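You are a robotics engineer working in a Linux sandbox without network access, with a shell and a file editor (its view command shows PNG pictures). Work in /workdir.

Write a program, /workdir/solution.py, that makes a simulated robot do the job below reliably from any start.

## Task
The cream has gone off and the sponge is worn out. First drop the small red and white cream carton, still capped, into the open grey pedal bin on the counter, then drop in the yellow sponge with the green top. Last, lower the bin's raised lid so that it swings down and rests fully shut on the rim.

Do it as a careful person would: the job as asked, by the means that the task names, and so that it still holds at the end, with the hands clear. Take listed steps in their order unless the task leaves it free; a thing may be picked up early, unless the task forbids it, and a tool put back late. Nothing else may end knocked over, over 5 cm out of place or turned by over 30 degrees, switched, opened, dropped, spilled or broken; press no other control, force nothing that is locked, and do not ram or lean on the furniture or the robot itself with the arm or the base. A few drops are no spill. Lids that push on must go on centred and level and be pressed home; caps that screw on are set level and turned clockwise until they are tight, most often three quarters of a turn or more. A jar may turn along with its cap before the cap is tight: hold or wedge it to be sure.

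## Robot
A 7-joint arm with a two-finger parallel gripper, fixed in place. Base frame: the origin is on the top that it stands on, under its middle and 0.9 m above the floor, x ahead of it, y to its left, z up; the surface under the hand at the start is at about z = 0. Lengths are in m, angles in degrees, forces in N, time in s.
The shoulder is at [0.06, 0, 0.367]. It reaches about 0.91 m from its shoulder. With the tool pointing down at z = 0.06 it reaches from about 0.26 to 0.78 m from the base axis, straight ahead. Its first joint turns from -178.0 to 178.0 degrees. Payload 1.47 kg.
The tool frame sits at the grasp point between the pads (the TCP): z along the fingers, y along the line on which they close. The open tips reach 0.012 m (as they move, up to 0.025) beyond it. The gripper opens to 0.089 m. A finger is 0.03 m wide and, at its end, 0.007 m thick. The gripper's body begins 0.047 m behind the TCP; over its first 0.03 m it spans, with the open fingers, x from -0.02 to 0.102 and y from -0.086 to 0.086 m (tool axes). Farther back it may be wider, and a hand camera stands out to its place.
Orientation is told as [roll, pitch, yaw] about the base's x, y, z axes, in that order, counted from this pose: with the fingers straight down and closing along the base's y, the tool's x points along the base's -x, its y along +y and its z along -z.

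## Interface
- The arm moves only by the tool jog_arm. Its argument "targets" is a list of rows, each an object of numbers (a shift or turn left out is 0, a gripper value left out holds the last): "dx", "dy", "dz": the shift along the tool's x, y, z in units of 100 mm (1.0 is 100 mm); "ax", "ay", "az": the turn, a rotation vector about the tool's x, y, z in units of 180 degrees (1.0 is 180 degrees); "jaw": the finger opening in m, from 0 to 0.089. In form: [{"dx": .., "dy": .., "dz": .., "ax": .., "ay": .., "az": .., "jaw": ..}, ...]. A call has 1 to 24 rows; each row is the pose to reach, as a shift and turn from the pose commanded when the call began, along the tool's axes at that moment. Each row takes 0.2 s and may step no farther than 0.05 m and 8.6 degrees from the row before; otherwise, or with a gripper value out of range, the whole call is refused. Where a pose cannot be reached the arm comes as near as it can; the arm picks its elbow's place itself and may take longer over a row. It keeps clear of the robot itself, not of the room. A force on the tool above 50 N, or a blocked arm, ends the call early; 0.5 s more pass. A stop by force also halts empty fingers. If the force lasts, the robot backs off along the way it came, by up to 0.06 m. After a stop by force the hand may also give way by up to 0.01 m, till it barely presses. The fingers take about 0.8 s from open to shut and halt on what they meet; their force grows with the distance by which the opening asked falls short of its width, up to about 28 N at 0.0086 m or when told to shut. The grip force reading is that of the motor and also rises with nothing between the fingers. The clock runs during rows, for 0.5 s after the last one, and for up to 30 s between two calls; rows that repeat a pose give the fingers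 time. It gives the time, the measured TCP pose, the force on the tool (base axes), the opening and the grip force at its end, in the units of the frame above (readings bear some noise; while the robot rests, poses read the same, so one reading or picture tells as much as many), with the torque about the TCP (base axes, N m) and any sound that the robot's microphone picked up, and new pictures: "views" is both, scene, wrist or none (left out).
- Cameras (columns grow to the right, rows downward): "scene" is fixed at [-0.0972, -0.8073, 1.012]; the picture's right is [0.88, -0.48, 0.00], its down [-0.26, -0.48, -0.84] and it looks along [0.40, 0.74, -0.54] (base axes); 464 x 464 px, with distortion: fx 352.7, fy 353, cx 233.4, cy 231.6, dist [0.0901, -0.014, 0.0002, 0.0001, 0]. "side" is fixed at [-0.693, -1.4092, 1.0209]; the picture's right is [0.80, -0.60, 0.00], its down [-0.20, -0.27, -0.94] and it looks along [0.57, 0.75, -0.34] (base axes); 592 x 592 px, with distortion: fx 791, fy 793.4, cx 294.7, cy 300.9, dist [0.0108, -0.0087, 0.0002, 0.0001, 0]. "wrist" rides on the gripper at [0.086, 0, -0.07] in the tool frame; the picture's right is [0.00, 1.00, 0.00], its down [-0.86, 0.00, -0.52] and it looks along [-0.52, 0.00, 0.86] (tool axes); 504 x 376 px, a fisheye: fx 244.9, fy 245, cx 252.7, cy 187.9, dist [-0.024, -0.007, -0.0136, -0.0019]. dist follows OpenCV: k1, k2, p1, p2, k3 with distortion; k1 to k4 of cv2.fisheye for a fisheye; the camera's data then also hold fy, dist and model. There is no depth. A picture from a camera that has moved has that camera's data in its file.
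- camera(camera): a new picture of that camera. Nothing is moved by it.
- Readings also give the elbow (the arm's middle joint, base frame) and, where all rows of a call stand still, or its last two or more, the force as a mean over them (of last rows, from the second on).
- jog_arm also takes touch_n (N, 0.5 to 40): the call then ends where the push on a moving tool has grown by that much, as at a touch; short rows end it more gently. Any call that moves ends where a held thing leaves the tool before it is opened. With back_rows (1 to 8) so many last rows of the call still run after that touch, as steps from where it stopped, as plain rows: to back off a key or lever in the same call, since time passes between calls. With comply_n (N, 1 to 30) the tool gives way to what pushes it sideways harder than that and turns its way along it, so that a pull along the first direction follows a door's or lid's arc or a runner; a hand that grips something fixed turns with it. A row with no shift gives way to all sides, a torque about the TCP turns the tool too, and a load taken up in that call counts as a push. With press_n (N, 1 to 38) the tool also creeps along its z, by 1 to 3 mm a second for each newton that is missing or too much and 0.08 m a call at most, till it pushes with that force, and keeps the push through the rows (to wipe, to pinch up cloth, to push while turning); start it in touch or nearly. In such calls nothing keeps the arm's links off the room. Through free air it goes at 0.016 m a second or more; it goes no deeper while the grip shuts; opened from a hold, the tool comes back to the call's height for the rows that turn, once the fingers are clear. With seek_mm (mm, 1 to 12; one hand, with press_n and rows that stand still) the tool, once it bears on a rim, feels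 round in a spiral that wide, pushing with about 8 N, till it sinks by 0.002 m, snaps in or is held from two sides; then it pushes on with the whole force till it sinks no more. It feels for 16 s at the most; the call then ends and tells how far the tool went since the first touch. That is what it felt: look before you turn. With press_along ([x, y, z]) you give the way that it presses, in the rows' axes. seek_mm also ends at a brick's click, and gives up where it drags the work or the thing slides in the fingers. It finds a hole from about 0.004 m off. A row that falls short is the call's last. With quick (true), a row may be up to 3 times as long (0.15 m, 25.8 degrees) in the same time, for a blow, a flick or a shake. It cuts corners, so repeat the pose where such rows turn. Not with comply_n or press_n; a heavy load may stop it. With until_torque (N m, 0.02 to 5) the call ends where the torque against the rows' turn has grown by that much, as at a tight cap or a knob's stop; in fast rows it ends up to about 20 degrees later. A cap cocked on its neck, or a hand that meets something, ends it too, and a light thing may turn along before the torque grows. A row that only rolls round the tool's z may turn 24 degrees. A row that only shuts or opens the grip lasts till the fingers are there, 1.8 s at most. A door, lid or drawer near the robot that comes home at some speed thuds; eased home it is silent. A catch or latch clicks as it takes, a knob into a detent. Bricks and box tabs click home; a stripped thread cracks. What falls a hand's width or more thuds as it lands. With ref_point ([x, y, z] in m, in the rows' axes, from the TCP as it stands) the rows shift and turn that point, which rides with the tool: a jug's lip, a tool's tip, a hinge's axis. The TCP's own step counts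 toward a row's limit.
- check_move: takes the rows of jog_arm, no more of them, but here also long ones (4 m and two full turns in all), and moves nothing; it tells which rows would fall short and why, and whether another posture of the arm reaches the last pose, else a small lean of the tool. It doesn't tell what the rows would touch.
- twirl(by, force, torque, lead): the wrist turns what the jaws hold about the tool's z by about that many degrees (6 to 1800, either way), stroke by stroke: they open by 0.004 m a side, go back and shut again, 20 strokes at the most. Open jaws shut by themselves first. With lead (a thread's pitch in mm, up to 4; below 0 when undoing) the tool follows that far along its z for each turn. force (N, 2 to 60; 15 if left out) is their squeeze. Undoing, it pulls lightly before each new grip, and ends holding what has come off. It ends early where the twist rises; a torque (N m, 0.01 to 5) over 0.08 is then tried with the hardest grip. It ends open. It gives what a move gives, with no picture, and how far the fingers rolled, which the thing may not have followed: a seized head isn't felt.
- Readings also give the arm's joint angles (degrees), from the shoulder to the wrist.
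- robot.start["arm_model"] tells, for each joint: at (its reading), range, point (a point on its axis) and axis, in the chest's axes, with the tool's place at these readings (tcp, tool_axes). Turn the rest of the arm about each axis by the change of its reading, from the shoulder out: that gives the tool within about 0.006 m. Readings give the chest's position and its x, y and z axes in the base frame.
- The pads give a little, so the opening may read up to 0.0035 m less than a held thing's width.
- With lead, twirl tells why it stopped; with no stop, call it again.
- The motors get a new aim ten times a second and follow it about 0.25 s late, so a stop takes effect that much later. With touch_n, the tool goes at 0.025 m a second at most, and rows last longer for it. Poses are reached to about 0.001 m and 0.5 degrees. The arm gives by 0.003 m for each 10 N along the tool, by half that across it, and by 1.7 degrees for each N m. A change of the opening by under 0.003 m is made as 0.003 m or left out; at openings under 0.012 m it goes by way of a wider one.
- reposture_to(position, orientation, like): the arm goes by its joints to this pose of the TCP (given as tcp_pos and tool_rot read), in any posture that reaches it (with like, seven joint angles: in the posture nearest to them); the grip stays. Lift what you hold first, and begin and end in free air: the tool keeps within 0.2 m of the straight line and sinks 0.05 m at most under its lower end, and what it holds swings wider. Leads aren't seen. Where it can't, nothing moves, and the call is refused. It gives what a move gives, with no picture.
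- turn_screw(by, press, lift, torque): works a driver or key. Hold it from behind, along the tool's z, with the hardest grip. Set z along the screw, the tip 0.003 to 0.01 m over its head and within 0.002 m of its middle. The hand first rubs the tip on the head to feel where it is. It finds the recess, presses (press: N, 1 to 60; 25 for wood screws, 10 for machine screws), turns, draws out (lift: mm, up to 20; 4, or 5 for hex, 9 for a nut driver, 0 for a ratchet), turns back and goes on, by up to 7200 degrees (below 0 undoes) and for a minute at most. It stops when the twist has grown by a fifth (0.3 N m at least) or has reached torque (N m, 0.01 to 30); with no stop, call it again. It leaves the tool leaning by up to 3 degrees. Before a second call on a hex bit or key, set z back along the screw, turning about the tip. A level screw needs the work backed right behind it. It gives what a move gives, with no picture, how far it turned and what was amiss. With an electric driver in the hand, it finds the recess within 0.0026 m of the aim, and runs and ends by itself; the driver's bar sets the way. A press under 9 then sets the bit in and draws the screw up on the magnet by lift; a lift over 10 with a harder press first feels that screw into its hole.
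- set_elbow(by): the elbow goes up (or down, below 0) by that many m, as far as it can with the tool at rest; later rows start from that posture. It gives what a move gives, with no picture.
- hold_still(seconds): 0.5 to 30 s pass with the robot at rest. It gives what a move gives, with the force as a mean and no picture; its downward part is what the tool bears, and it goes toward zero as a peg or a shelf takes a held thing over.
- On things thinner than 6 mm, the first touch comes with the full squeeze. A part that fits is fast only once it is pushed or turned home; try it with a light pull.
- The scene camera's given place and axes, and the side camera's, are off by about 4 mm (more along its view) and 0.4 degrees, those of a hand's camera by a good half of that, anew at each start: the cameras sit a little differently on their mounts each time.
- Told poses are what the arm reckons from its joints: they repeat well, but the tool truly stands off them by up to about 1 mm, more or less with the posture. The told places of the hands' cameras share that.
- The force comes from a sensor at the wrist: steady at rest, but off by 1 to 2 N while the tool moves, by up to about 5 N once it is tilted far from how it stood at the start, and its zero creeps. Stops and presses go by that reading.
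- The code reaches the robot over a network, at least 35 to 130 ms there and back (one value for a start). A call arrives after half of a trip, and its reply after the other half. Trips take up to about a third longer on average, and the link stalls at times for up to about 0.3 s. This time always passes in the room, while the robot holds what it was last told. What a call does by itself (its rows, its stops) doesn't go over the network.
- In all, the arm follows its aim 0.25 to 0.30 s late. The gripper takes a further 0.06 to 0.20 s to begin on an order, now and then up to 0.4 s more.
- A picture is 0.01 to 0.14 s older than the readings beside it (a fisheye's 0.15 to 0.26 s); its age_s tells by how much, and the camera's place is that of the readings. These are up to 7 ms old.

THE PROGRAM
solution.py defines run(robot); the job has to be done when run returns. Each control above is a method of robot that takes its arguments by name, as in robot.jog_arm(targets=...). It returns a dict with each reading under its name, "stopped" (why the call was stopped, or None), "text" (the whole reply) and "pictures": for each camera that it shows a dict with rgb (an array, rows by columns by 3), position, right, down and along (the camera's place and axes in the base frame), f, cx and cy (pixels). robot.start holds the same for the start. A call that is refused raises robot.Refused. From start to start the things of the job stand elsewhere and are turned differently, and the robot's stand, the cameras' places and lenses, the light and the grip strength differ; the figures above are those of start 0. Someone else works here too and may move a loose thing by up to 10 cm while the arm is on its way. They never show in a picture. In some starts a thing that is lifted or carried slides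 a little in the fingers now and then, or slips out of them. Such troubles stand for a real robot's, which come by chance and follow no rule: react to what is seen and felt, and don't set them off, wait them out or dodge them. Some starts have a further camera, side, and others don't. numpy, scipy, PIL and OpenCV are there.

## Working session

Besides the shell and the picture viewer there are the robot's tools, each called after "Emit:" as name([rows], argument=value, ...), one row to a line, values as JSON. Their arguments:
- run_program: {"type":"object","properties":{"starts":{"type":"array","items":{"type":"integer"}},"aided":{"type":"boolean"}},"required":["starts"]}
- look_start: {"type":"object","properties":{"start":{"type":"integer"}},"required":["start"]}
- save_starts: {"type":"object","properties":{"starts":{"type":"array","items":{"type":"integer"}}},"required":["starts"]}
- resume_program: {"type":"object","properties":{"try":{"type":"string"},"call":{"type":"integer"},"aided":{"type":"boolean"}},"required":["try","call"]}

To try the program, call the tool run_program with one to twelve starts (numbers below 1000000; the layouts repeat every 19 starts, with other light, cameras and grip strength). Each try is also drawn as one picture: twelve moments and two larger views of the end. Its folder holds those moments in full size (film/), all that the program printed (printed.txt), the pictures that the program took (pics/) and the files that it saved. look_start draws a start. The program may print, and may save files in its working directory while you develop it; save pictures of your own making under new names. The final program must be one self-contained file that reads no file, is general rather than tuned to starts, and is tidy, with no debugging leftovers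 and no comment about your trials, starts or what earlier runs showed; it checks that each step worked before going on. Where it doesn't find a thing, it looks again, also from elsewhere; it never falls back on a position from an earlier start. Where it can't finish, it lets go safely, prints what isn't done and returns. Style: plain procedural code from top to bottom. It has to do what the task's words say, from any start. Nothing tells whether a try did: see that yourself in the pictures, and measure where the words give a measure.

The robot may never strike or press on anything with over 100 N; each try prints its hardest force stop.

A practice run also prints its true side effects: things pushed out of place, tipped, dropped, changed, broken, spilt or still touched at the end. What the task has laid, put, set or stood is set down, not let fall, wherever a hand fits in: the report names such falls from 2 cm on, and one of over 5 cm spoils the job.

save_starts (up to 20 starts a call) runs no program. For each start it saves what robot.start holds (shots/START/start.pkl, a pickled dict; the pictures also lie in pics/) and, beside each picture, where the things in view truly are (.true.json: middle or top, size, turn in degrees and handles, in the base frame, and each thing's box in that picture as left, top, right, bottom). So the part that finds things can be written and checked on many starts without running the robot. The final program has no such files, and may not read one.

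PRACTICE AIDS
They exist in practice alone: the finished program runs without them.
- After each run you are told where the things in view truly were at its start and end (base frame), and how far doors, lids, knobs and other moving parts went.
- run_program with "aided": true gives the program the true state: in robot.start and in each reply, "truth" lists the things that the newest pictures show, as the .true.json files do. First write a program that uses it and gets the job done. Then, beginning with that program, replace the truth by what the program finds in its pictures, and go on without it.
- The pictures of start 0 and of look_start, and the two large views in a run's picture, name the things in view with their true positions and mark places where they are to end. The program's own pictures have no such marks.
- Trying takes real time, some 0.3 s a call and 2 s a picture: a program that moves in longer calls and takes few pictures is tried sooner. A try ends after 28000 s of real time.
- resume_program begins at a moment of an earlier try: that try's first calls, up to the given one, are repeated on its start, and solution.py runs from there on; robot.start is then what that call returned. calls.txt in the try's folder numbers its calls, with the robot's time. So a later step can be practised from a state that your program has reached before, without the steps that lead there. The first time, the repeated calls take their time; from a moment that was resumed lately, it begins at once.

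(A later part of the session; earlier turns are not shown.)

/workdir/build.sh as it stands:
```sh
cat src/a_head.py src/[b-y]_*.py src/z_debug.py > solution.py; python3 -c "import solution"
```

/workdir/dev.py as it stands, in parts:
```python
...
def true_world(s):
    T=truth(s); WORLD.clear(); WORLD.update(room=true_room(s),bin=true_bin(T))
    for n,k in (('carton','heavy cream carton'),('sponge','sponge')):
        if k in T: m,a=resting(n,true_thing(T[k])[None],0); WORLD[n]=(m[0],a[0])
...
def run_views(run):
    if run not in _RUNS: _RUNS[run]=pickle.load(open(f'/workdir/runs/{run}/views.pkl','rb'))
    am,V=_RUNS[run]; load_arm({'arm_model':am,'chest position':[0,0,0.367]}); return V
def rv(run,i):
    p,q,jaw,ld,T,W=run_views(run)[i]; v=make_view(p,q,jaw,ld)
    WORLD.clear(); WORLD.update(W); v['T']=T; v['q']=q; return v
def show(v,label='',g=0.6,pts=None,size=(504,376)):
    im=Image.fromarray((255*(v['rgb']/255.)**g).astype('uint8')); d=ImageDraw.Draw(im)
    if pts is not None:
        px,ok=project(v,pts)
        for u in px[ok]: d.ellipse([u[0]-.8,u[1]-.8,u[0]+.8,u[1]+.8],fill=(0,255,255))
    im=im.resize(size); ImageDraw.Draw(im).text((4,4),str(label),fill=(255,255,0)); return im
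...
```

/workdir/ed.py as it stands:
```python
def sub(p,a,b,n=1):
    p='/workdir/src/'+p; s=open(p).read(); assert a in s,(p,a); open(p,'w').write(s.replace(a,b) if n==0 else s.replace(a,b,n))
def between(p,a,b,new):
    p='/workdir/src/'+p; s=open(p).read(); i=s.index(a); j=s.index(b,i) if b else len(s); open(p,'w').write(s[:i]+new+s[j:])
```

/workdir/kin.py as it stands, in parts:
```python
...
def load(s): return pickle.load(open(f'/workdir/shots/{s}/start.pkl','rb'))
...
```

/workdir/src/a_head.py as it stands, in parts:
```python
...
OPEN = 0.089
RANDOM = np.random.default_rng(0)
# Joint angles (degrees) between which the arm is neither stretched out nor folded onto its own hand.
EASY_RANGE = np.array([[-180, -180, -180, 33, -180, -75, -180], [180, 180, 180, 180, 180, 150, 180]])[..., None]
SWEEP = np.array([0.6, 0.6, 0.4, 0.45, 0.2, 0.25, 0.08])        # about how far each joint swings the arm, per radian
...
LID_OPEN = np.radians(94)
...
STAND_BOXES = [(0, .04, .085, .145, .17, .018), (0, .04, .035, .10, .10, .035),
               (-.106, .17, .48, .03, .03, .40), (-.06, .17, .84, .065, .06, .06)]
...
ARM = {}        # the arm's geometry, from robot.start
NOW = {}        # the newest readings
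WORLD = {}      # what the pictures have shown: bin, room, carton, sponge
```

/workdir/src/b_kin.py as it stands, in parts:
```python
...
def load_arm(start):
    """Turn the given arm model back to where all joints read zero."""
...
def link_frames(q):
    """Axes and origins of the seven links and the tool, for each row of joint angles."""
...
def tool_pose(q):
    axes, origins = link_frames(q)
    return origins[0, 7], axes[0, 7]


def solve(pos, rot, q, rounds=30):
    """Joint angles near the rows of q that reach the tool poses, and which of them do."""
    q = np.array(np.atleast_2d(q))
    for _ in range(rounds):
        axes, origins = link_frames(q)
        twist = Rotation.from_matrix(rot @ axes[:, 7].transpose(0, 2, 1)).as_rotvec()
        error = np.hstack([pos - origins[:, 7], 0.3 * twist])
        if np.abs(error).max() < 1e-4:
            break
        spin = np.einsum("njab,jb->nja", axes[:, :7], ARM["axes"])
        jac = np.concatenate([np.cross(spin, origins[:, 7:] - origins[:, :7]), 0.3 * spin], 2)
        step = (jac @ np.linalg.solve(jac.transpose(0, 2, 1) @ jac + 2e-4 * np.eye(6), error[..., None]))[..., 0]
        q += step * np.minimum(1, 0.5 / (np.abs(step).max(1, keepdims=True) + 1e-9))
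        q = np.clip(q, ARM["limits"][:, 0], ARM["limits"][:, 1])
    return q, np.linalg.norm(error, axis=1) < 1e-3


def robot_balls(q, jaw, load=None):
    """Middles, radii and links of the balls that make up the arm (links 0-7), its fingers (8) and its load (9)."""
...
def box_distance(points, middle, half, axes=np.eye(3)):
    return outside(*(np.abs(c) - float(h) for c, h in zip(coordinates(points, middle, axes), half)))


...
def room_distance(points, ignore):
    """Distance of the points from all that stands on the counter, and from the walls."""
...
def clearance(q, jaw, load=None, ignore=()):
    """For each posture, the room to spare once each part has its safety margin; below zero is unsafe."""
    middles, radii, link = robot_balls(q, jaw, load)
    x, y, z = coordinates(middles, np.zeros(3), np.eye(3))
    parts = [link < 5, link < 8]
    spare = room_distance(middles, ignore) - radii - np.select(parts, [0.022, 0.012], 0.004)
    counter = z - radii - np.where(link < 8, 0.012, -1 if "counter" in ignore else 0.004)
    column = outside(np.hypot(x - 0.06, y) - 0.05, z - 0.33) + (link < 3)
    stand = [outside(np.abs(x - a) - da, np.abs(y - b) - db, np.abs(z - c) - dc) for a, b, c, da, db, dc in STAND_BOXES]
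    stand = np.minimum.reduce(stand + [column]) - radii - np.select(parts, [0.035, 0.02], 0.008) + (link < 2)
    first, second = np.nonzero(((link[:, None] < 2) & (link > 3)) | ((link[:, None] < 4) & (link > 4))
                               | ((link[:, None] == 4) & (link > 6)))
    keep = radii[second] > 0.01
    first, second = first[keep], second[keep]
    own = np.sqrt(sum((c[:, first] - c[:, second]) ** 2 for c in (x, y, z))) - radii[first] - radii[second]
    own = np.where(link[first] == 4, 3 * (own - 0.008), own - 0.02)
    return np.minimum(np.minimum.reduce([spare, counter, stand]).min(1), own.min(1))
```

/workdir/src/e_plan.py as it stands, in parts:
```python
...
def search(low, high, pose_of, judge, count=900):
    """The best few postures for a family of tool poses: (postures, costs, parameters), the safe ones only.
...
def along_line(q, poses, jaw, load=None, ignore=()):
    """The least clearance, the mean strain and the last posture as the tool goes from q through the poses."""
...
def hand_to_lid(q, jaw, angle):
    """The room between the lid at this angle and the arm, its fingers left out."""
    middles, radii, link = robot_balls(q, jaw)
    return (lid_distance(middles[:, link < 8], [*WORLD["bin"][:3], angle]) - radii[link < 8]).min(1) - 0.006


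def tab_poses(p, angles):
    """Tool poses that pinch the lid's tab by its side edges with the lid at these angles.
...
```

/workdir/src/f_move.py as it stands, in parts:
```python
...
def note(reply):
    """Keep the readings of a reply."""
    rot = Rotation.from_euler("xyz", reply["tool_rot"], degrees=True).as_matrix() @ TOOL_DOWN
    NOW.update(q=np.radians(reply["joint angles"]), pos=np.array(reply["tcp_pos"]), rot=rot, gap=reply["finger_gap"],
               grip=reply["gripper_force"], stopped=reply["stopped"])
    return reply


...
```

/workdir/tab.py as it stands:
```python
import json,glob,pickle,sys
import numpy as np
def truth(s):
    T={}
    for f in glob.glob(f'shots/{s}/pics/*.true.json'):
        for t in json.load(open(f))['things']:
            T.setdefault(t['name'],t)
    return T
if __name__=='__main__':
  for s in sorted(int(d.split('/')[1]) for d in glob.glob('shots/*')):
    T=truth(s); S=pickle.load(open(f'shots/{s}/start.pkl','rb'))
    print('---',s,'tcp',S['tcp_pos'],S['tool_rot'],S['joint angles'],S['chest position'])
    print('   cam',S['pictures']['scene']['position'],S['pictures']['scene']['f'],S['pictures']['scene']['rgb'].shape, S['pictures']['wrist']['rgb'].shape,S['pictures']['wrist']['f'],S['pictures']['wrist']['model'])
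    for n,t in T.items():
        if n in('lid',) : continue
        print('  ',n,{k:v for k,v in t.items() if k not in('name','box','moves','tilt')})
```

```bash
cd /workdir; export OMP_NUM_THREADS=1 OPENBLAS_NUM_THREADS=1; cat > an_post.py <<'EOF'
from dev import *
np.set_printoptions(precision=0)
def own(q):
    middles,radii,link=robot_balls(q,OPEN)
    d=np.linalg.norm(middles[:,:,None]-middles[:,None],axis=3)-radii[:,None]-radii
    return d[:,np.isin(link,[0,1])][:,:,np.isin(link,[7,8])].min()
rows=[]
for r,s in (('008_start16',16),('008_start7',7)):
    am,log=pickle.load(open(f'runs/{r}/log.pkl','rb')); load_arm({'arm_model':am,'chest position':[0,0,0.367]}); true_world(s)
    for b,l,q,t,_ in log:
        path=b+np.linspace(0,1,21)[:,None]*(l-b); m,ra,li=robot_balls(path,OPEN); rd=room_distance(m,())-ra
        P=link_frames(path)[1][:,7]; line=P[0]+np.linspace(0,1,21)[:,None]*(P[-1]-P[0])
        sh=9 if q is None else np.linalg.norm(np.subtract(*robot_balls(np.array([l,q]),OPEN)[0]),axis=1).max()
        el=link_frames(l)[1][0,3]
        rows.append((sh,s,l,q,b,'room end %.0f path %.0f own %.0f/%.0f off %.0f sink %.0f elbow %s tcp %s'%(1000*rd[-1].min(),1000*rd.min(),1000*own(l),1000*own(path),1000*np.linalg.norm(P-line,axis=1).max(),1000*(min(P[0,2],P[-1,2])-P[:,2].min()),(el*100).round(),(P[-1]*100).round()),own(path),el))
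for r in sorted(rows,key=lambda r:-r[0]):
    if r[0]>0.025 and (r[0]<9 or r[6]>0.03): print(r[1],np.degrees(r[2]).round(), '%.0f'%(r[0]*1000), r[5])
print('fine with q2<-55')
for r in rows:
    if r[0]<=0.025 and np.degrees(r[2][1])<-62: print(r[1],np.degrees(r[2]).round(), '%.0f'%(r[0]*1000), r[5])
a=np.array([[r[6],r[0]] for r in rows])
for lo,hi in ((-1,.01),(.01,.02),(.02,.03),(.03,.04),(.04,.05),(.05,.07),(.07,1)): k=(a[:,0]>lo)&(a[:,0]<=hi); print(lo,hi,k.sum(),(a[k,1]==9).sum())
EOF
timeout 200 python3 an_post.py
```

```text
16 [-103.  -83.   25.  139.  -28.  127.   79.] 9000 room end 30 path 30 own 100/100 off 4 sink 0 elbow [15. 27. 45.] tcp [ 1.  0. 52.]
16 [ 67. -89.  -7. 122. -47.  82. -58.] 9000 room end 134 path 83 own 284/279 off 132 sink 0 elbow [ -5. -27.  43.] tcp [27. -6. 73.]
16 [  99.  -93.   -2.  147.   21.  104. -101.] 9000 room end 134 path 35 own 43/43 off 34 sink 0 elbow [ 11. -29.  40.] tcp [-4.  7. 49.]
7 [ 53. -25. -53. 152.  13. 107.  -2.] 9000 room end 186 path 186 own 45/45 off 15 sink 6 elbow [  4. -10.  65.] tcp [14.  8. 32.]
7 [ 79. -73.  -3. 127. -30. 100. -88.] 341 room end 184 path 184 own 197/87 off 51 sink 0 elbow [  1. -26.  50.] tcp [22.  9. 60.]
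7 [  47.  -94.  -37.  127.   20.  107. -102.] 291 room end 138 path 138 own 146/146 off 60 sink 0 elbow [-12. -24.  39.] tcp [13. -2. 60.]
16 [-113.  -70.   35.   85.   32.  108.   33.] 245 room end 59 path 56 own 274/274 off 25 sink 0 elbow [19. 23. 51.] tcp [41. -6. 66.]
16 [  61.  -68.  -51.   72.    8.  125. -113.] 200 room end 134 path 134 own 258/243 off 13 sink 0 elbow [ -3. -25.  51.] tcp [ 23. -22.  68.]
16 [ 56. -95. -58. 112. -65.  64. 142.] 151 room end 104 path 48 own 409/162 off 72 sink 0 elbow [ -7. -27.  37.] tcp [ 45. -40.  50.]
7 [ 11. -82. -51. 139.  22. 111. -64.] 135 room end 71 path 71 own 110/3 off 46 sink 0 elbow [-21.  -9.  44.] tcp [15. -4. 53.]
16 [ 42. -80. -16. 144.  32. 105.  13.] 135 room end 128 path 43 own 94/57 off 13 sink 0 elbow [-14. -20.  47.] tcp [ 8. 14. 53.]
16 [ 88. -95. -32. 147. -65. 113. 127.] 115 room end 134 path 96 own 162/162 off 13 sink 1 elbow [  8. -30.  38.] tcp [36. -3. 41.]
7 [  69.  -60.  -23.  126.   24.   72. -135.] 111 room end 185 path 184 own 270/223 off 36 sink 0 elbow [ -0. -22.  56.] tcp [22. 23. 65.]
16 [ 22. -93. -45. 143.   3. 115. 110.] 100 room end 105 path 94 own 26/25 off 23 sink 0 elbow [-20. -15.  39.] tcp [14. -3. 45.]
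7 [ -11.  -51.  -54.  102.   22.  125. -128.] 81 room end 179 path 179 own 198/198 off 42 sink 0 elbow [-15.  -0.  58.] tcp [ 11. -18.  61.]
16 [135. -81. -35. 144. -76. 136. 136.] 44 room end 97 path 24 own 160/59 off 10 sink 0 elbow [ 28. -18.  46.] tcp [35. 12. 43.]
7 [ 21. -87. -26. 140. -21. 138.  84.] 39 room end 79 path 79 own 54/47 off 31 sink 0 elbow [-20. -13.  43.] tcp [  6. -12.  42.]
16 [126. -96. -31. 153. -46. 128. 144.] 37 room end 24 path 24 own 59/59 off 18 sink 0 elbow [ 26. -22.  38.] tcp [23.  9. 35.]
16 [ 59. -85. -53. 155. -45. 127.  48.] 32 room end 50 path 50 own 69/7 off 31 sink 0 elbow [ -5. -27.  42.] tcp [ 18. -11.  27.]
7 [ 72. -90. -35. 149. -20. 119.  56.] 31 room end 171 path 171 own 51/39 off 16 sink 7 elbow [ -0. -29.  41.] tcp [17.  0. 37.]
7 [  7. -43. -52. 101. -46.  75.  -8.] 31 room end 197 path 196 own 386/131 off 89 sink 1 elbow [-11.  -6.  60.] tcp [ 17. -48.  59.]
16 [ 94. -50. -26. 117.  -2. 138. 154.] 31 room end 134 path 67 own 106/28 off 15 sink 0 elbow [ 10. -19.  59.] tcp [14.  5. 53.]
16 [ 51. -59. -40. 156. -34. 122. 119.] 30 room end 73 path 7 own 38/37 off 66 sink 0 elbow [ -6. -20.  55.] tcp [ 16. -10.  31.]
7 [-132.  -43.   38.  124.   10.  132.  -95.] 29 room end 242 path 242 own 40/16 off 14 sink 0 elbow [20. 10. 61.] tcp [ 12. -12.  46.]
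16 [ 44. -45. -56. 125. -26. 137. 134.] 28 room end 130 path 45 own 99/99 off 37 sink 0 elbow [ -4. -16.  60.] tcp [ 16. -17.  42.]
7 [ 60. -46. -40. 138. -24. 111. 146.] 28 room end 187 path 185 own 90/90 off 6 sink 0 elbow [ -0. -18.  60.] tcp [25. -3. 37.]
7 [-69.  -4.   1. 129.  18. -14.   5.] 27 room end 242 path 242 own 420/404 off 10 sink 0 elbow [ 7. -3. 66.] tcp [ 24. -59.  51.]
16 [  6. -66. -32. 156. -47. 129. 121.] 25 room end 87 path 72 own 72/38 off 19 sink 0 elbow [-19.  -6.  53.] tcp [  4. -19.  35.]
fine with q2<-55
16 [-118.  -72.   31.  118.   11.   59.   35.] 7 room end 55 path 55 own 319/21 off 106 sink 0 elbow [21. 22. 50.] tcp [ 23. -27.  73.]
16 [-119.  -75.    1.  160.    7.   89.    4.] 16 room end 47 path 47 own 65/27 off 9 sink 0 elbow [19. 23. 49.] tcp [  1. -16.  37.]
16 [ 32. -72.  -3. 144.   1. 102.  -8.] 5 room end 116 path 52 own 90/81 off 8 sink 0 elbow [-16. -14.  51.] tcp [18.  7. 45.]
16 [ -2. -84. -18. 141.   1.  82.  22.] 7 room end 79 path 79 own 180/90 off 27 sink 0 elbow [-23.  -0.  45.] tcp [23. -7. 56.]
16 [ 59. -64. -33. 139.  -7.  85.  93.] 24 room end 134 path 50 own 151/69 off 21 sink 0 elbow [ -4. -22.  54.] tcp [29. 10. 46.]
16 [ 51. -63.   2. 155.  41.  98.  30.] 5 room end 95 path 76 own 55/45 off 10 sink 0 elbow [ -9. -18.  55.] tcp [ 2. 22. 41.]
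16 [ 98. -77.  15. 143. -10. 128.  13.] 13 room end 134 path 134 own 7/6 off 26 sink 8 elbow [  9. -27.  48.] tcp [ 8.  3. 45.]
16 [ 86. -67. -26. 143. -12. 110. -15.] 19 room end 78 path 78 own 53/7 off 13 sink 0 elbow [  6. -25.  53.] tcp [16.  9. 40.]
16 [ 60. -84.  11. 148. -25. 119. -25.] 1 room end 134 path 78 own 29/27 off 9 sink 0 elbow [ -9. -24.  45.] tcp [16. -1. 46.]
16 [ 35. -62. -13. 156.  26.  99.  11.] 5 room end 42 path 42 own 59/36 off 29 sink 3 elbow [-13. -14.  55.] tcp [12. 16. 39.]
16 [  17.  -66.   -1.  151.   13.   65. -118.] 9 room end 99 path 99 own 156/156 off 24 sink 0 elbow [-17.  -7.  54.] tcp [31. 12. 47.]
16 [  60.  -65.    3.  149.  -22.  133. -111.] 3 room end 132 path 111 own 26/19 off 8 sink 0 elbow [ -6. -21.  54.] tcp [13. -4. 43.]
16 [  44.  -65.  -13.  131.    0.  118. -118.] 2 room end 130 path 130 own 80/25 off 20 sink 0 elbow [-11. -18.  54.] tcp [15.  4. 50.]
16 [  79.  -78.  -64.  142.   -4.  114. -152.] 1 room end 99 path 99 own 54/54 off 24 sink 0 elbow [  5. -29.  45.] tcp [17.  5. 38.]
16 [ 114.  -89.   -1.  141.   19.  134. -136.] 7 room end 134 path 99 own 25/16 off 53 sink 0 elbow [ 18. -27.  42.] tcp [ 1. -6. 45.]
16 [  80.  -72.   19.   93.   32.  133. -109.] 10 room end 134 path 134 own 169/24 off 20 sink 0 elbow [ -0. -26.  50.] tcp [-16.  -5.  63.]
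16 [  70.  -66.  -11.   83.  -17.  125. -117.] 2 room end 134 path 134 own 243/170 off 58 sink 0 elbow [ -1. -24.  53.] tcp [18. -7. 72.]
16 [ 63. -79. -22. 155. -53. 109. 143.] 14 room end 134 path 83 own 95/73 off 54 sink 0 elbow [ -5. -26.  47.] tcp [29. -6. 40.]
16 [ 37. -69. -36. 150.  -6.  80.  49.] 17 room end 118 path 56 own 133/133 off 22 sink 0 elbow [-13. -18.  51.] tcp [29.  4. 40.]
16 [ 28. -94. -30. 163. -16.  93.  44.] 6 room end 104 path 104 own 51/51 off 7 sink 0 elbow [-19. -16.  39.] tcp [22.  1. 36.]
16 [ -8. -87. -59. 161. -13.  83.  19.] 8 room end 75 path 75 own 75/51 off 11 sink 0 elbow [-23.  -0.  41.] tcp [ 23. -10.  34.]
16 [-13. -71. -47. 147. -24. 114. -36.] 8 room end 72 path 72 own 43/42 off 15 sink 14 elbow [-21.   2.  49.] tcp [  7. -14.  34.]
16 [  11.  -65.  -59.  140.   -5.  113. -108.] 1 room end 92 path 92 own 46/45 off 5 sink 0 elbow [-18.  -9.  52.] tcp [ 16. -10.  38.]
16 [  38.  -80.  -67.  141.   -5.  129. -110.] 3 room end 123 path 83 own 28/28 off 10 sink 0 elbow [-13. -21.  44.] tcp [11. -7. 38.]
7 [  -5.  -69.  -21.  141.   16.  133. -144.] 10 room end 123 path 123 own 21/21 off 26 sink 0 elbow [-20.   0.  52.] tcp [ 8.  3. 47.]
7 [  -8.  -66.  -17.  141.   42.  118. -137.] 17 room end 138 path 118 own 89/20 off 6 sink 0 elbow [-19.   2.  53.] tcp [16. 11. 54.]
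7 [  35.  -64.   -5.  144.   12.  129. -134.] 3 room end 163 path 134 own 7/7 off 30 sink 0 elbow [-13. -14.  54.] tcp [ 6.  5. 43.]
7 [  7. -69. -28. 150. -24. 121. -81.] 2 room end 114 path 114 own 38/38 off 39 sink 0 elbow [-19.  -5.  51.] tcp [ 10. -12.  37.]
7 [ 32. -70. -36. 137.   3. 115. -54.] 5 room end 153 path 153 own 63/61 off 9 sink 0 elbow [-14. -16.  51.] tcp [17. -1. 46.]
7 [ 43. -63. -48. 150. -32.  87. -62.] 13 room end 163 path 153 own 112/58 off 9 sink 0 elbow [ -9. -20.  53.] tcp [29. -6. 31.]
7 [ 32. -63. -62. 125. -26.  92. -78.] 8 room end 165 path 165 own 219/112 off 18 sink 0 elbow [-13. -17.  52.] tcp [ 30. -23.  38.]
7 [ -5. -69. -30. 142. -28. 133. -65.] 2 room end 123 path 123 own 62/26 off 20 sink 0 elbow [-20.  -0.  52.] tcp [  2. -14.  40.]
7 [ 31. -84. -57. 137. -17. 114. -83.] 9 room end 116 path 92 own 77/61 off 17 sink 1 elbow [-16. -19.  43.] tcp [ 19. -11.  38.]
7 [ -8. -73. -46. 139. -12. 116. -18.] 8 room end 79 path 79 own 51/51 off 7 sink 0 elbow [-21.   0.  49.] tcp [ 10. -13.  40.]
7 [ 12. -70. -11. 137.  18. 116.   6.] 3 room end 116 path 74 own 71/51 off 32 sink 0 elbow [-19.  -7.  52.] tcp [14.  7. 50.]
7 [ 14. -64. -47. 146.  12. 109.  14.] 4 room end 140 path 116 own 45/45 off 12 sink 0 elbow [-17. -10.  53.] tcp [18. -0. 43.]
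7 [ -3. -72. -41. 150.  20. 132. -75.] 3 room end 94 path 94 own 18/18 off 29 sink 0 elbow [-21.  -2.  49.] tcp [ 7.  3. 46.]
7 [ 96. -80. -37. 163.  -4.  89. -10.] 13 room end 178 path 171 own 47/37 off 13 sink 1 elbow [ 12. -28.  46.] tcp [ 7. 16. 34.]
7 [111. -66. -46. 141.  18. 119. -44.] 15 room end 199 path 179 own 68/48 off 12 sink 0 elbow [ 19. -22.  52.] tcp [ 5.  9. 47.]
-1 0.01 24 16
0.01 0.02 18 11
0.02 0.03 35 3
0.03 0.04 17 0
0.04 0.05 26 2
0.05 0.07 47 0
0.07 1 172 2
```

```bash
cd /workdir; export OMP_NUM_THREADS=1 OPENBLAS_NUM_THREADS=1; cat > an_post2.py <<'EOF'
from dev import *
import re
np.set_printoptions(precision=2)
def jac(q):
    axes,origins=link_frames(q); spin = np.einsum("njab,jb->nja", axes[:, :7], ARM["axes"])
    return np.concatenate([np.cross(spin, origins[:, 7:] - origins[:, :7]), 0.3 * spin], 2)[0].T
rows=[]
for r,s in (('008_start16',16),('008_start7',7)):
    am,log=pickle.load(open(f'runs/{r}/log.pkl','rb')); load_arm({'arm_model':am,'chest position':[0,0,0.367]}); true_world(s)
    for b,l,q,t,_ in log:
        if q is None: continue
        sh=np.linalg.norm(np.subtract(*robot_balls(np.array([l,q]),OPEN)[0]),axis=1).max()
        U,S,V=np.linalg.svd(jac(l)); err=np.linalg.norm(tool_pose(l)[0]-tool_pose(q)[0])
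        # distance of forearm/wrist balls to mast head
        m,ra,li=robot_balls(l,OPEN); d=(box_distance(m[0],STAND_BOXES[3][:3],STAND_BOXES[3][3:])-ra).min()
        rows.append((sh*1000,S[-1],err*1000,d,*np.degrees(l).round(), m[0][li==4][:,2].max(), V[-1]@(q-l)*np.sign(V[-1]@(b-l)), V[-1]@(b-l)*np.sign(V[-1]@(b-l)), np.abs(b-l).max()))
rows=np.array(sorted(rows,key=lambda r:-r[0]))
print(rows[:22]); print(np.percentile(rows[22:],[5,25,50,75,95],axis=0))
print(np.corrcoef(rows[22:,12],rows[22:,13]))
EOF
timeout 200 python3 an_post2.py
```

```text
[[ 340.8     0.15    0.27    0.07   79.    -73.     -3.    127.    -30.    100.    -88.      0.79   -0.4     0.68    0.89]
 [ 290.94    0.16    0.48    0.2    47.    -94.    -37.    127.     20.    107.   -102.      0.67    1.49    0.39    0.98]
 [ 245.4     0.1     0.83    0.21 -113.    -70.     35.     85.     32.    108.     33.      0.81    1.54    0.45    0.86]
 [ 199.9     0.09    0.4     0.35   61.    -68.    -51.     72.      8.    125.   -113.      0.76   -1.38    0.52    0.68]
 [ 151.09    0.13    0.54    0.36   56.    -95.    -58.    112.    -65.     64.    142.      0.56   -0.98    0.19    0.65]
 [ 135.06    0.17    0.45    0.27   11.    -82.    -51.    139.     22.    111.    -64.      0.6     0.64    0.19    0.81]
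 [ 134.97    0.16    0.96    0.15   42.    -80.    -16.    144.     32.    105.     13.      0.69    0.64    0.11    0.32]
 [ 115.28    0.14    0.75    0.27   88.    -95.    -32.    147.    -65.    113.    127.      0.64   -0.55    0.51    0.7 ]
 [ 111.32    0.13    0.77    0.14   69.    -60.    -23.    126.     24.     72.   -135.      0.75    0.66    0.73    0.7 ]
 [ 100.01    0.18    0.92    0.3    22.    -93.    -45.    143.      3.    115.    110.      0.6     0.45    0.96    0.91]
 [  80.98    0.13    0.52    0.16  -11.    -51.    -54.    102.     22.    125.   -128.      0.76   -0.46    0.2     0.62]
 [  43.99    0.13    0.46    0.19  135.    -81.    -35.    144.    -76.    136.    136.      0.66    0.21    0.31    0.53]
 [  39.3     0.19    0.32    0.24   21.    -87.    -26.    140.    -21.    138.     84.      0.67    0.19    0.44    0.85]
 [  36.74    0.14    0.65    0.21  126.    -96.    -31.    153.    -46.    128.    144.      0.61    0.17    0.89    1.05]
 [  32.2     0.14    0.46    0.35   59.    -85.    -53.    155.    -45.    127.     48.      0.53    0.15    0.19    0.91]
 [  30.95    0.17    1.39    0.27   72.    -90.    -35.    149.    -20.    119.     56.      0.61    0.14    0.54    0.83]
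 [  30.64    0.11    1.24    0.18    7.    -43.    -52.    101.    -46.     75.     -8.      0.77    0.2     0.25    0.72]
 [  30.56    0.17    0.92    0.17   94.    -50.    -26.    117.     -2.    138.    154.      0.77    0.19    0.73    0.62]
 [  29.84    0.13    0.27    0.28   51.    -59.    -40.    156.    -34.    122.    119.      0.58   -0.15    0.06    0.93]
 [  28.53    0.16    0.39    0.13 -132.    -43.     38.    124.     10.    132.    -95.      0.7     0.19    0.64    0.71]
 [  27.98    0.14    0.69    0.25   44.    -45.    -56.    125.    -26.    137.    134.      0.64    0.16    0.05    0.66]
 [  27.93    0.15    1.47    0.25   60.    -46.    -40.    138.    -24.    111.    146.      0.64    0.16    0.59    0.7 ]]
[[   1.19    0.05    0.24    0.07 -117.    -72.    -62.     77.1   -46.     15.2  -134.      0.53   -0.09    0.03    0.37]
 [   2.29    0.09    0.43    0.11  -35.5   -49.5   -42.    118.5   -16.     86.    -64.5     0.6    -0.02    0.14    0.57]
 [   4.49    0.13    0.65    0.14   15.    -28.    -19.    136.      1.    105.      3.      0.65    0.03    0.26    0.72]
 [   8.57    0.16    0.84    0.18   57.     -8.      1.    146.     18.    121.     56.5     0.7     0.06    0.48    0.88]
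 [  17.36    0.18    1.53    0.27   99.     15.     37.    158.     49.8   133.    141.9     0.84    0.14    0.86    1.09]]
[[1.   0.13]
 [0.13 1.  ]]
```

```bash
cd /workdir; export OMP_NUM_THREADS=1 OPENBLAS_NUM_THREADS=1; cat > t5.py <<'EOF'
from dev import *
ims=[]
for run,idx in (('007_start3',(8,9)),('007_start4',(12,13)),('007_start7',(10,11)),('007_start9',(22,4))):
    for i in idx:
        v=rv(run,i); R=tool_pose(v['q'])[1]; ims.append(show(v,f'{run} {i} toolz-row {R[2].round(2)}',0.6))
W=Image.new('RGB',(504*4,376*2))
for k,im in enumerate(ims): W.paste(im,(504*(k//2),376*(k%2)))
W.resize((1612,602)).save('pics/m.png')
EOF
timeout 100 python3 t5.py; grep -n "jog" runs/007_start3/printed.txt | sed -n 1,16p | cut -c1-130
```

```text
15:6 jog t21/49 [ 0.164 -0.211  0.162] F [0 0 1] gap 0.0888/0 rows 2 drift 0 cl 0.057 
16:7 jog t24/52 [ 0.148 -0.202  0.095] F [0 0 1] gap 0.0888/0 rows 4 drift 0 cl 0.015 
17:8 jog t26/55 [ 0.148 -0.202  0.095] F [0 0 1] gap 0.0544/28 rows 3 drift 0 cl 0.025 
18:9 jog t27/59 [ 0.147 -0.201  0.164] F [ 0  0 -2] gap 0.0544/28 rows 5 drift 1 cl 0.040 
26:16 jog t41/93 [ 0.17  -0.593  0.38 ] F [ 0 -1 -4] gap 0.0544/27 rows 4 drift 1 cl 0.029 
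27:17 jog t44/97 [ 0.17  -0.593  0.379] F [ 0 -1 -2] gap 0.0888/0 rows 3 drift 0 cl 0.029  heard: thud
28:18 jog t45/98 [ 0.172 -0.593  0.457] F [ 0 -1 -2] gap 0.0888/0 rows 3 drift 1 cl 0.036 
30:20 jog t47/102 [ 0.172 -0.593  0.457] F [ 0 -1 -2] gap 0.0000/20 rows 3 drift 0 cl 0.056 
31:21 jog t49/104 [ 0.172 -0.593  0.457] F [ 0 -1 -2] gap 0.0888/0 rows 3 drift 0 cl 0.036 
39:28 jog t62/125 [ 0.006 -0.231  0.1  ] F [ 1  0 -1] gap 0.0888/0 rows 2 drift 3 cl 0.039 
40:29 jog t66/130 [ 0.025 -0.213  0.035] F [ 1  0 -1] gap 0.0888/0 rows 4 drift 4 cl 0.011 
41:30 jog t68/143 [ 0.024 -0.215  0.038] F [ 0  0 10] gap 0.0300/15 rows 3 drift 0 cl 0.028 
42:31 jog t70/152 [ 0.025 -0.212  0.103] F [ 0  0 -1] gap 0.0276/9 rows 5 drift 27 cl 0.044 
49:37 jog t84/210 [ 0.187 -0.607  0.375] F [ 0 -1 -2] gap 0.0268/7 rows 3 drift 0 cl 0.033 
50:38 jog t86/215 [ 0.187 -0.607  0.374] F [ 0 -1 -1] gap 0.0888/0 rows 3 drift 0 cl 0.032  heard: thud
51:39 jog t87/217 [ 0.185 -0.606  0.434] F [ 0 -1 -2] gap 0.0888/0 rows 2 drift 0 cl 0.042 
```

View /workdir/pics/m.png

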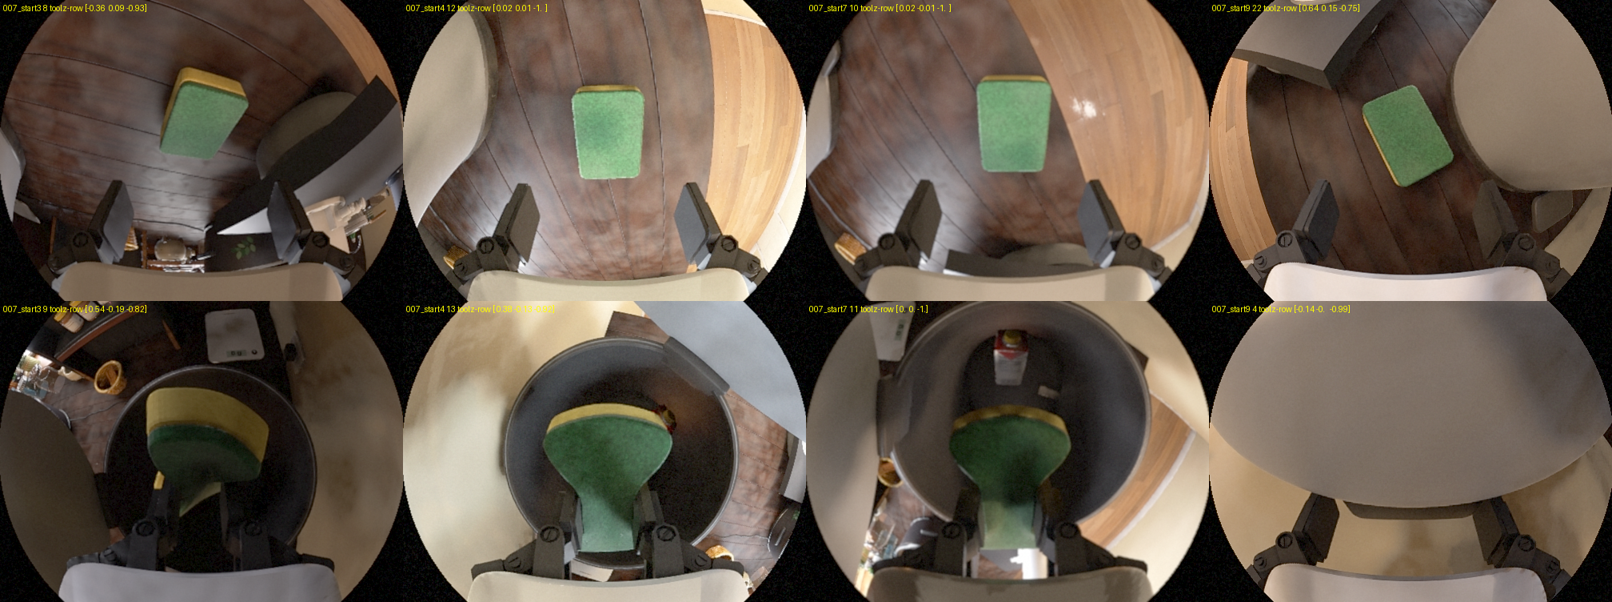

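```bash
cd /workdir; export OMP_NUM_THREADS=1 OPENBLAS_NUM_THREADS=1; cat t.py; python3 - <<'EOF'
from ed import *
sub('a_head.py',"""# Joint angles (degrees) between which the arm is neither stretched out nor folded onto its own hand.
EASY_RANGE = np.array([[-180, -180, -180, 33,""","""# Joint angles (degrees) between which the arm is neither stretched out, bent far back nor folded onto its own hand.
EASY_RANGE = np.array([[-180, -47, -180, 33,""")
sub('b_kin.py',"    keep = radii[second] > 0.01\n","    keep = (radii[second] > 0.01) | ((link[first] < 2) & (radii[second] < 0.007))\n")
sub('b_kin.py',"own - 0.02)","own - 0.025)")
EOF
cat > t6.py <<'EOF'
from dev import *
for s in (9,28,16,14,35):
    S=load(s); load_arm(S); note(dict(S,stopped=None)); true_world(s); NOW['load']=None; WORLD.pop('carton',0)
    for rel in (0.35,0.6,0.9):
      for end in (92,86):
        angles=np.radians(np.linspace(0,end,6) if s%19==9 else np.linspace(94,0,6))
        def P(p): return np.c_[p[:,0],p[:,1],p[:,1]+LID_OPEN-p[:,2]]
        def pose_of(p):
            pos, rot = tab_poses(P(p), angles[:1])[0]
            return pos - 0.06 * rot[:, :, 2], rot
        def judge(q, p):
            spare, cost = clearance(q, OPEN), 0
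            for angle, pose in zip(angles, tab_poses(P(p), angles)):
                room, more, q = along_line(q, [pose], OPEN, None, ["lid"])
                spare, cost = np.minimum.reduce([spare, room + 0.008, hand_to_lid(q, OPEN, angle)]), cost + more / len(angles)
            away = along_line(q, [(pose[0] - 0.06 * pose[1][:, :, 2], pose[1])], OPEN, None, ["lid"])[0]
            return np.minimum(spare, away), cost + 1.5*p[:,2]
        q,c,p=search([-1,-1.6,0],[1,0.3,rel],pose_of,judge,1500)
        if len(q): k=c.argmin(); print(s,rel,end,len(q),'cost %.2f'%c[k],p[k],np.degrees(q[k]).round(),judge(q[k:k+1],p[k:k+1])[0])
        else: print(s,rel,end,'none')
        if s%19!=9: break
EOF
timeout 300 python3 t6.py
```

```text
from dev import *
for s in range(int(sys.argv[1]),19,2):
    S=load(s); load_arm(S); ARM['eye']=np.array([.086,0,-.07]); true_world(s); NOW['q']=np.radians(S['joint angles']); o=[];t0=time.time()
    if s==9: WORLD['bin'][3]=LID_OPEN; NOW['q']=np.radians([60,-40,0,100,0,110,0.])
    def go(tag,G,jaw,ld):
        q,c,P=G
        if not len(q): o.append(tag+' NOGOAL'); return
        t=time.time(); w,k=find_way(q,c,jaw,ld)
        if w is None: o.append(tag+' NOWAY'); return
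        f=np.vstack([np.linspace(a,b,40) for a,b in zip(w,w[1:])])
        NOW['q']=w[-1]; p,R=tool_pose(w[-1])
        o.append('%s c%.1f L%d e%.1f m%.0f %.1fs'%(tag,c[k],len(w)-1,effort(w[1:],w[:-1]).sum(),1000*clearance(f,jaw,ld).min(),time.time()-t)); return P[k:k+1]
    go('look',view_goals(np.r_[WORLD['bin'][:2],.38],(.35,.55),(25,75),lambda e:0),OPEN,None)
    for n in SIZE:
        k=go(n[:2],grasp_goals(n),OPEN,None)
        if k is None: WORLD.pop(n); continue
        p,R=(a[0] for a in grasp_pose(n,k)); m,a=WORLD.pop(n); ld=load_balls(n,(m-p)@R,R.T@a)
        NOW['q']=solve(p+LIFT*UP,R,NOW['q'])[0][0]
        go('drop',drop_goals(ld,.055),.055,ld)
    go('push',push_goals(),0,None)
    print(s,'|'.join(o),'t %.0f'%(time.time()-t0),flush=True)
9 0.35 92 1 cost 4.05 [0.764 0.187 0.26 ] [-75.  88. 135. 115. -78. 129. -91.] [0.001]
9 0.35 86 1 cost 2.45 [0.498 0.157 0.159] [-76.  86. 134. 114. -76. 127. -92.] [0.008]
9 0.6 92 none
9 0.6 86 1 cost 2.25 [0.29  0.137 0.045] [-77.  85. 133. 113. -75. 126. -93.] [0.009]
9 0.9 92 none
9 0.9 86 2 cost 2.44 [0.774 0.196 0.   ] [-77.  86. 134. 116. -77. 127. -92.] [0.007]
28 0.35 92 1 cost 3.14 [0.885 0.147 0.   ] [-76.  86. 134. 113. -76. 128. -92.] [0.004]
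28 0.35 86 1 cost 3.73 [0.88  0.242 0.17 ] [-74.  90. 136. 118. -81. 131. -90.] [0.002]
28 0.6 92 1 cost 4.96 [0.76  0.201 0.385] [-73.  89. 136. 116. -80. 131. -91.] [-0.003]
28 0.6 86 none
28 0.9 92 2 cost 5.84 [0.771 0.3   0.523] [-75.  90. 137. 122. -83. 130. -90.] [-0.006]
28 0.9 86 1 cost 3.49 [0.707 0.154 0.848] [-80.  82. 131. 114. -73. 122. -93.] [0.007]
16 0.35 92 none
16 0.6 92 none
16 0.9 92 none
14 0.35 92 none
14 0.6 92 none
14 0.9 92 14 cost 1.64 [ 0.283 -1.6    0.735] [-67.  22.  -6.  48. -16.  75.  27.] [0.019]
35 0.35 92 none
35 0.6 92 none
35 0.9 92 none
```

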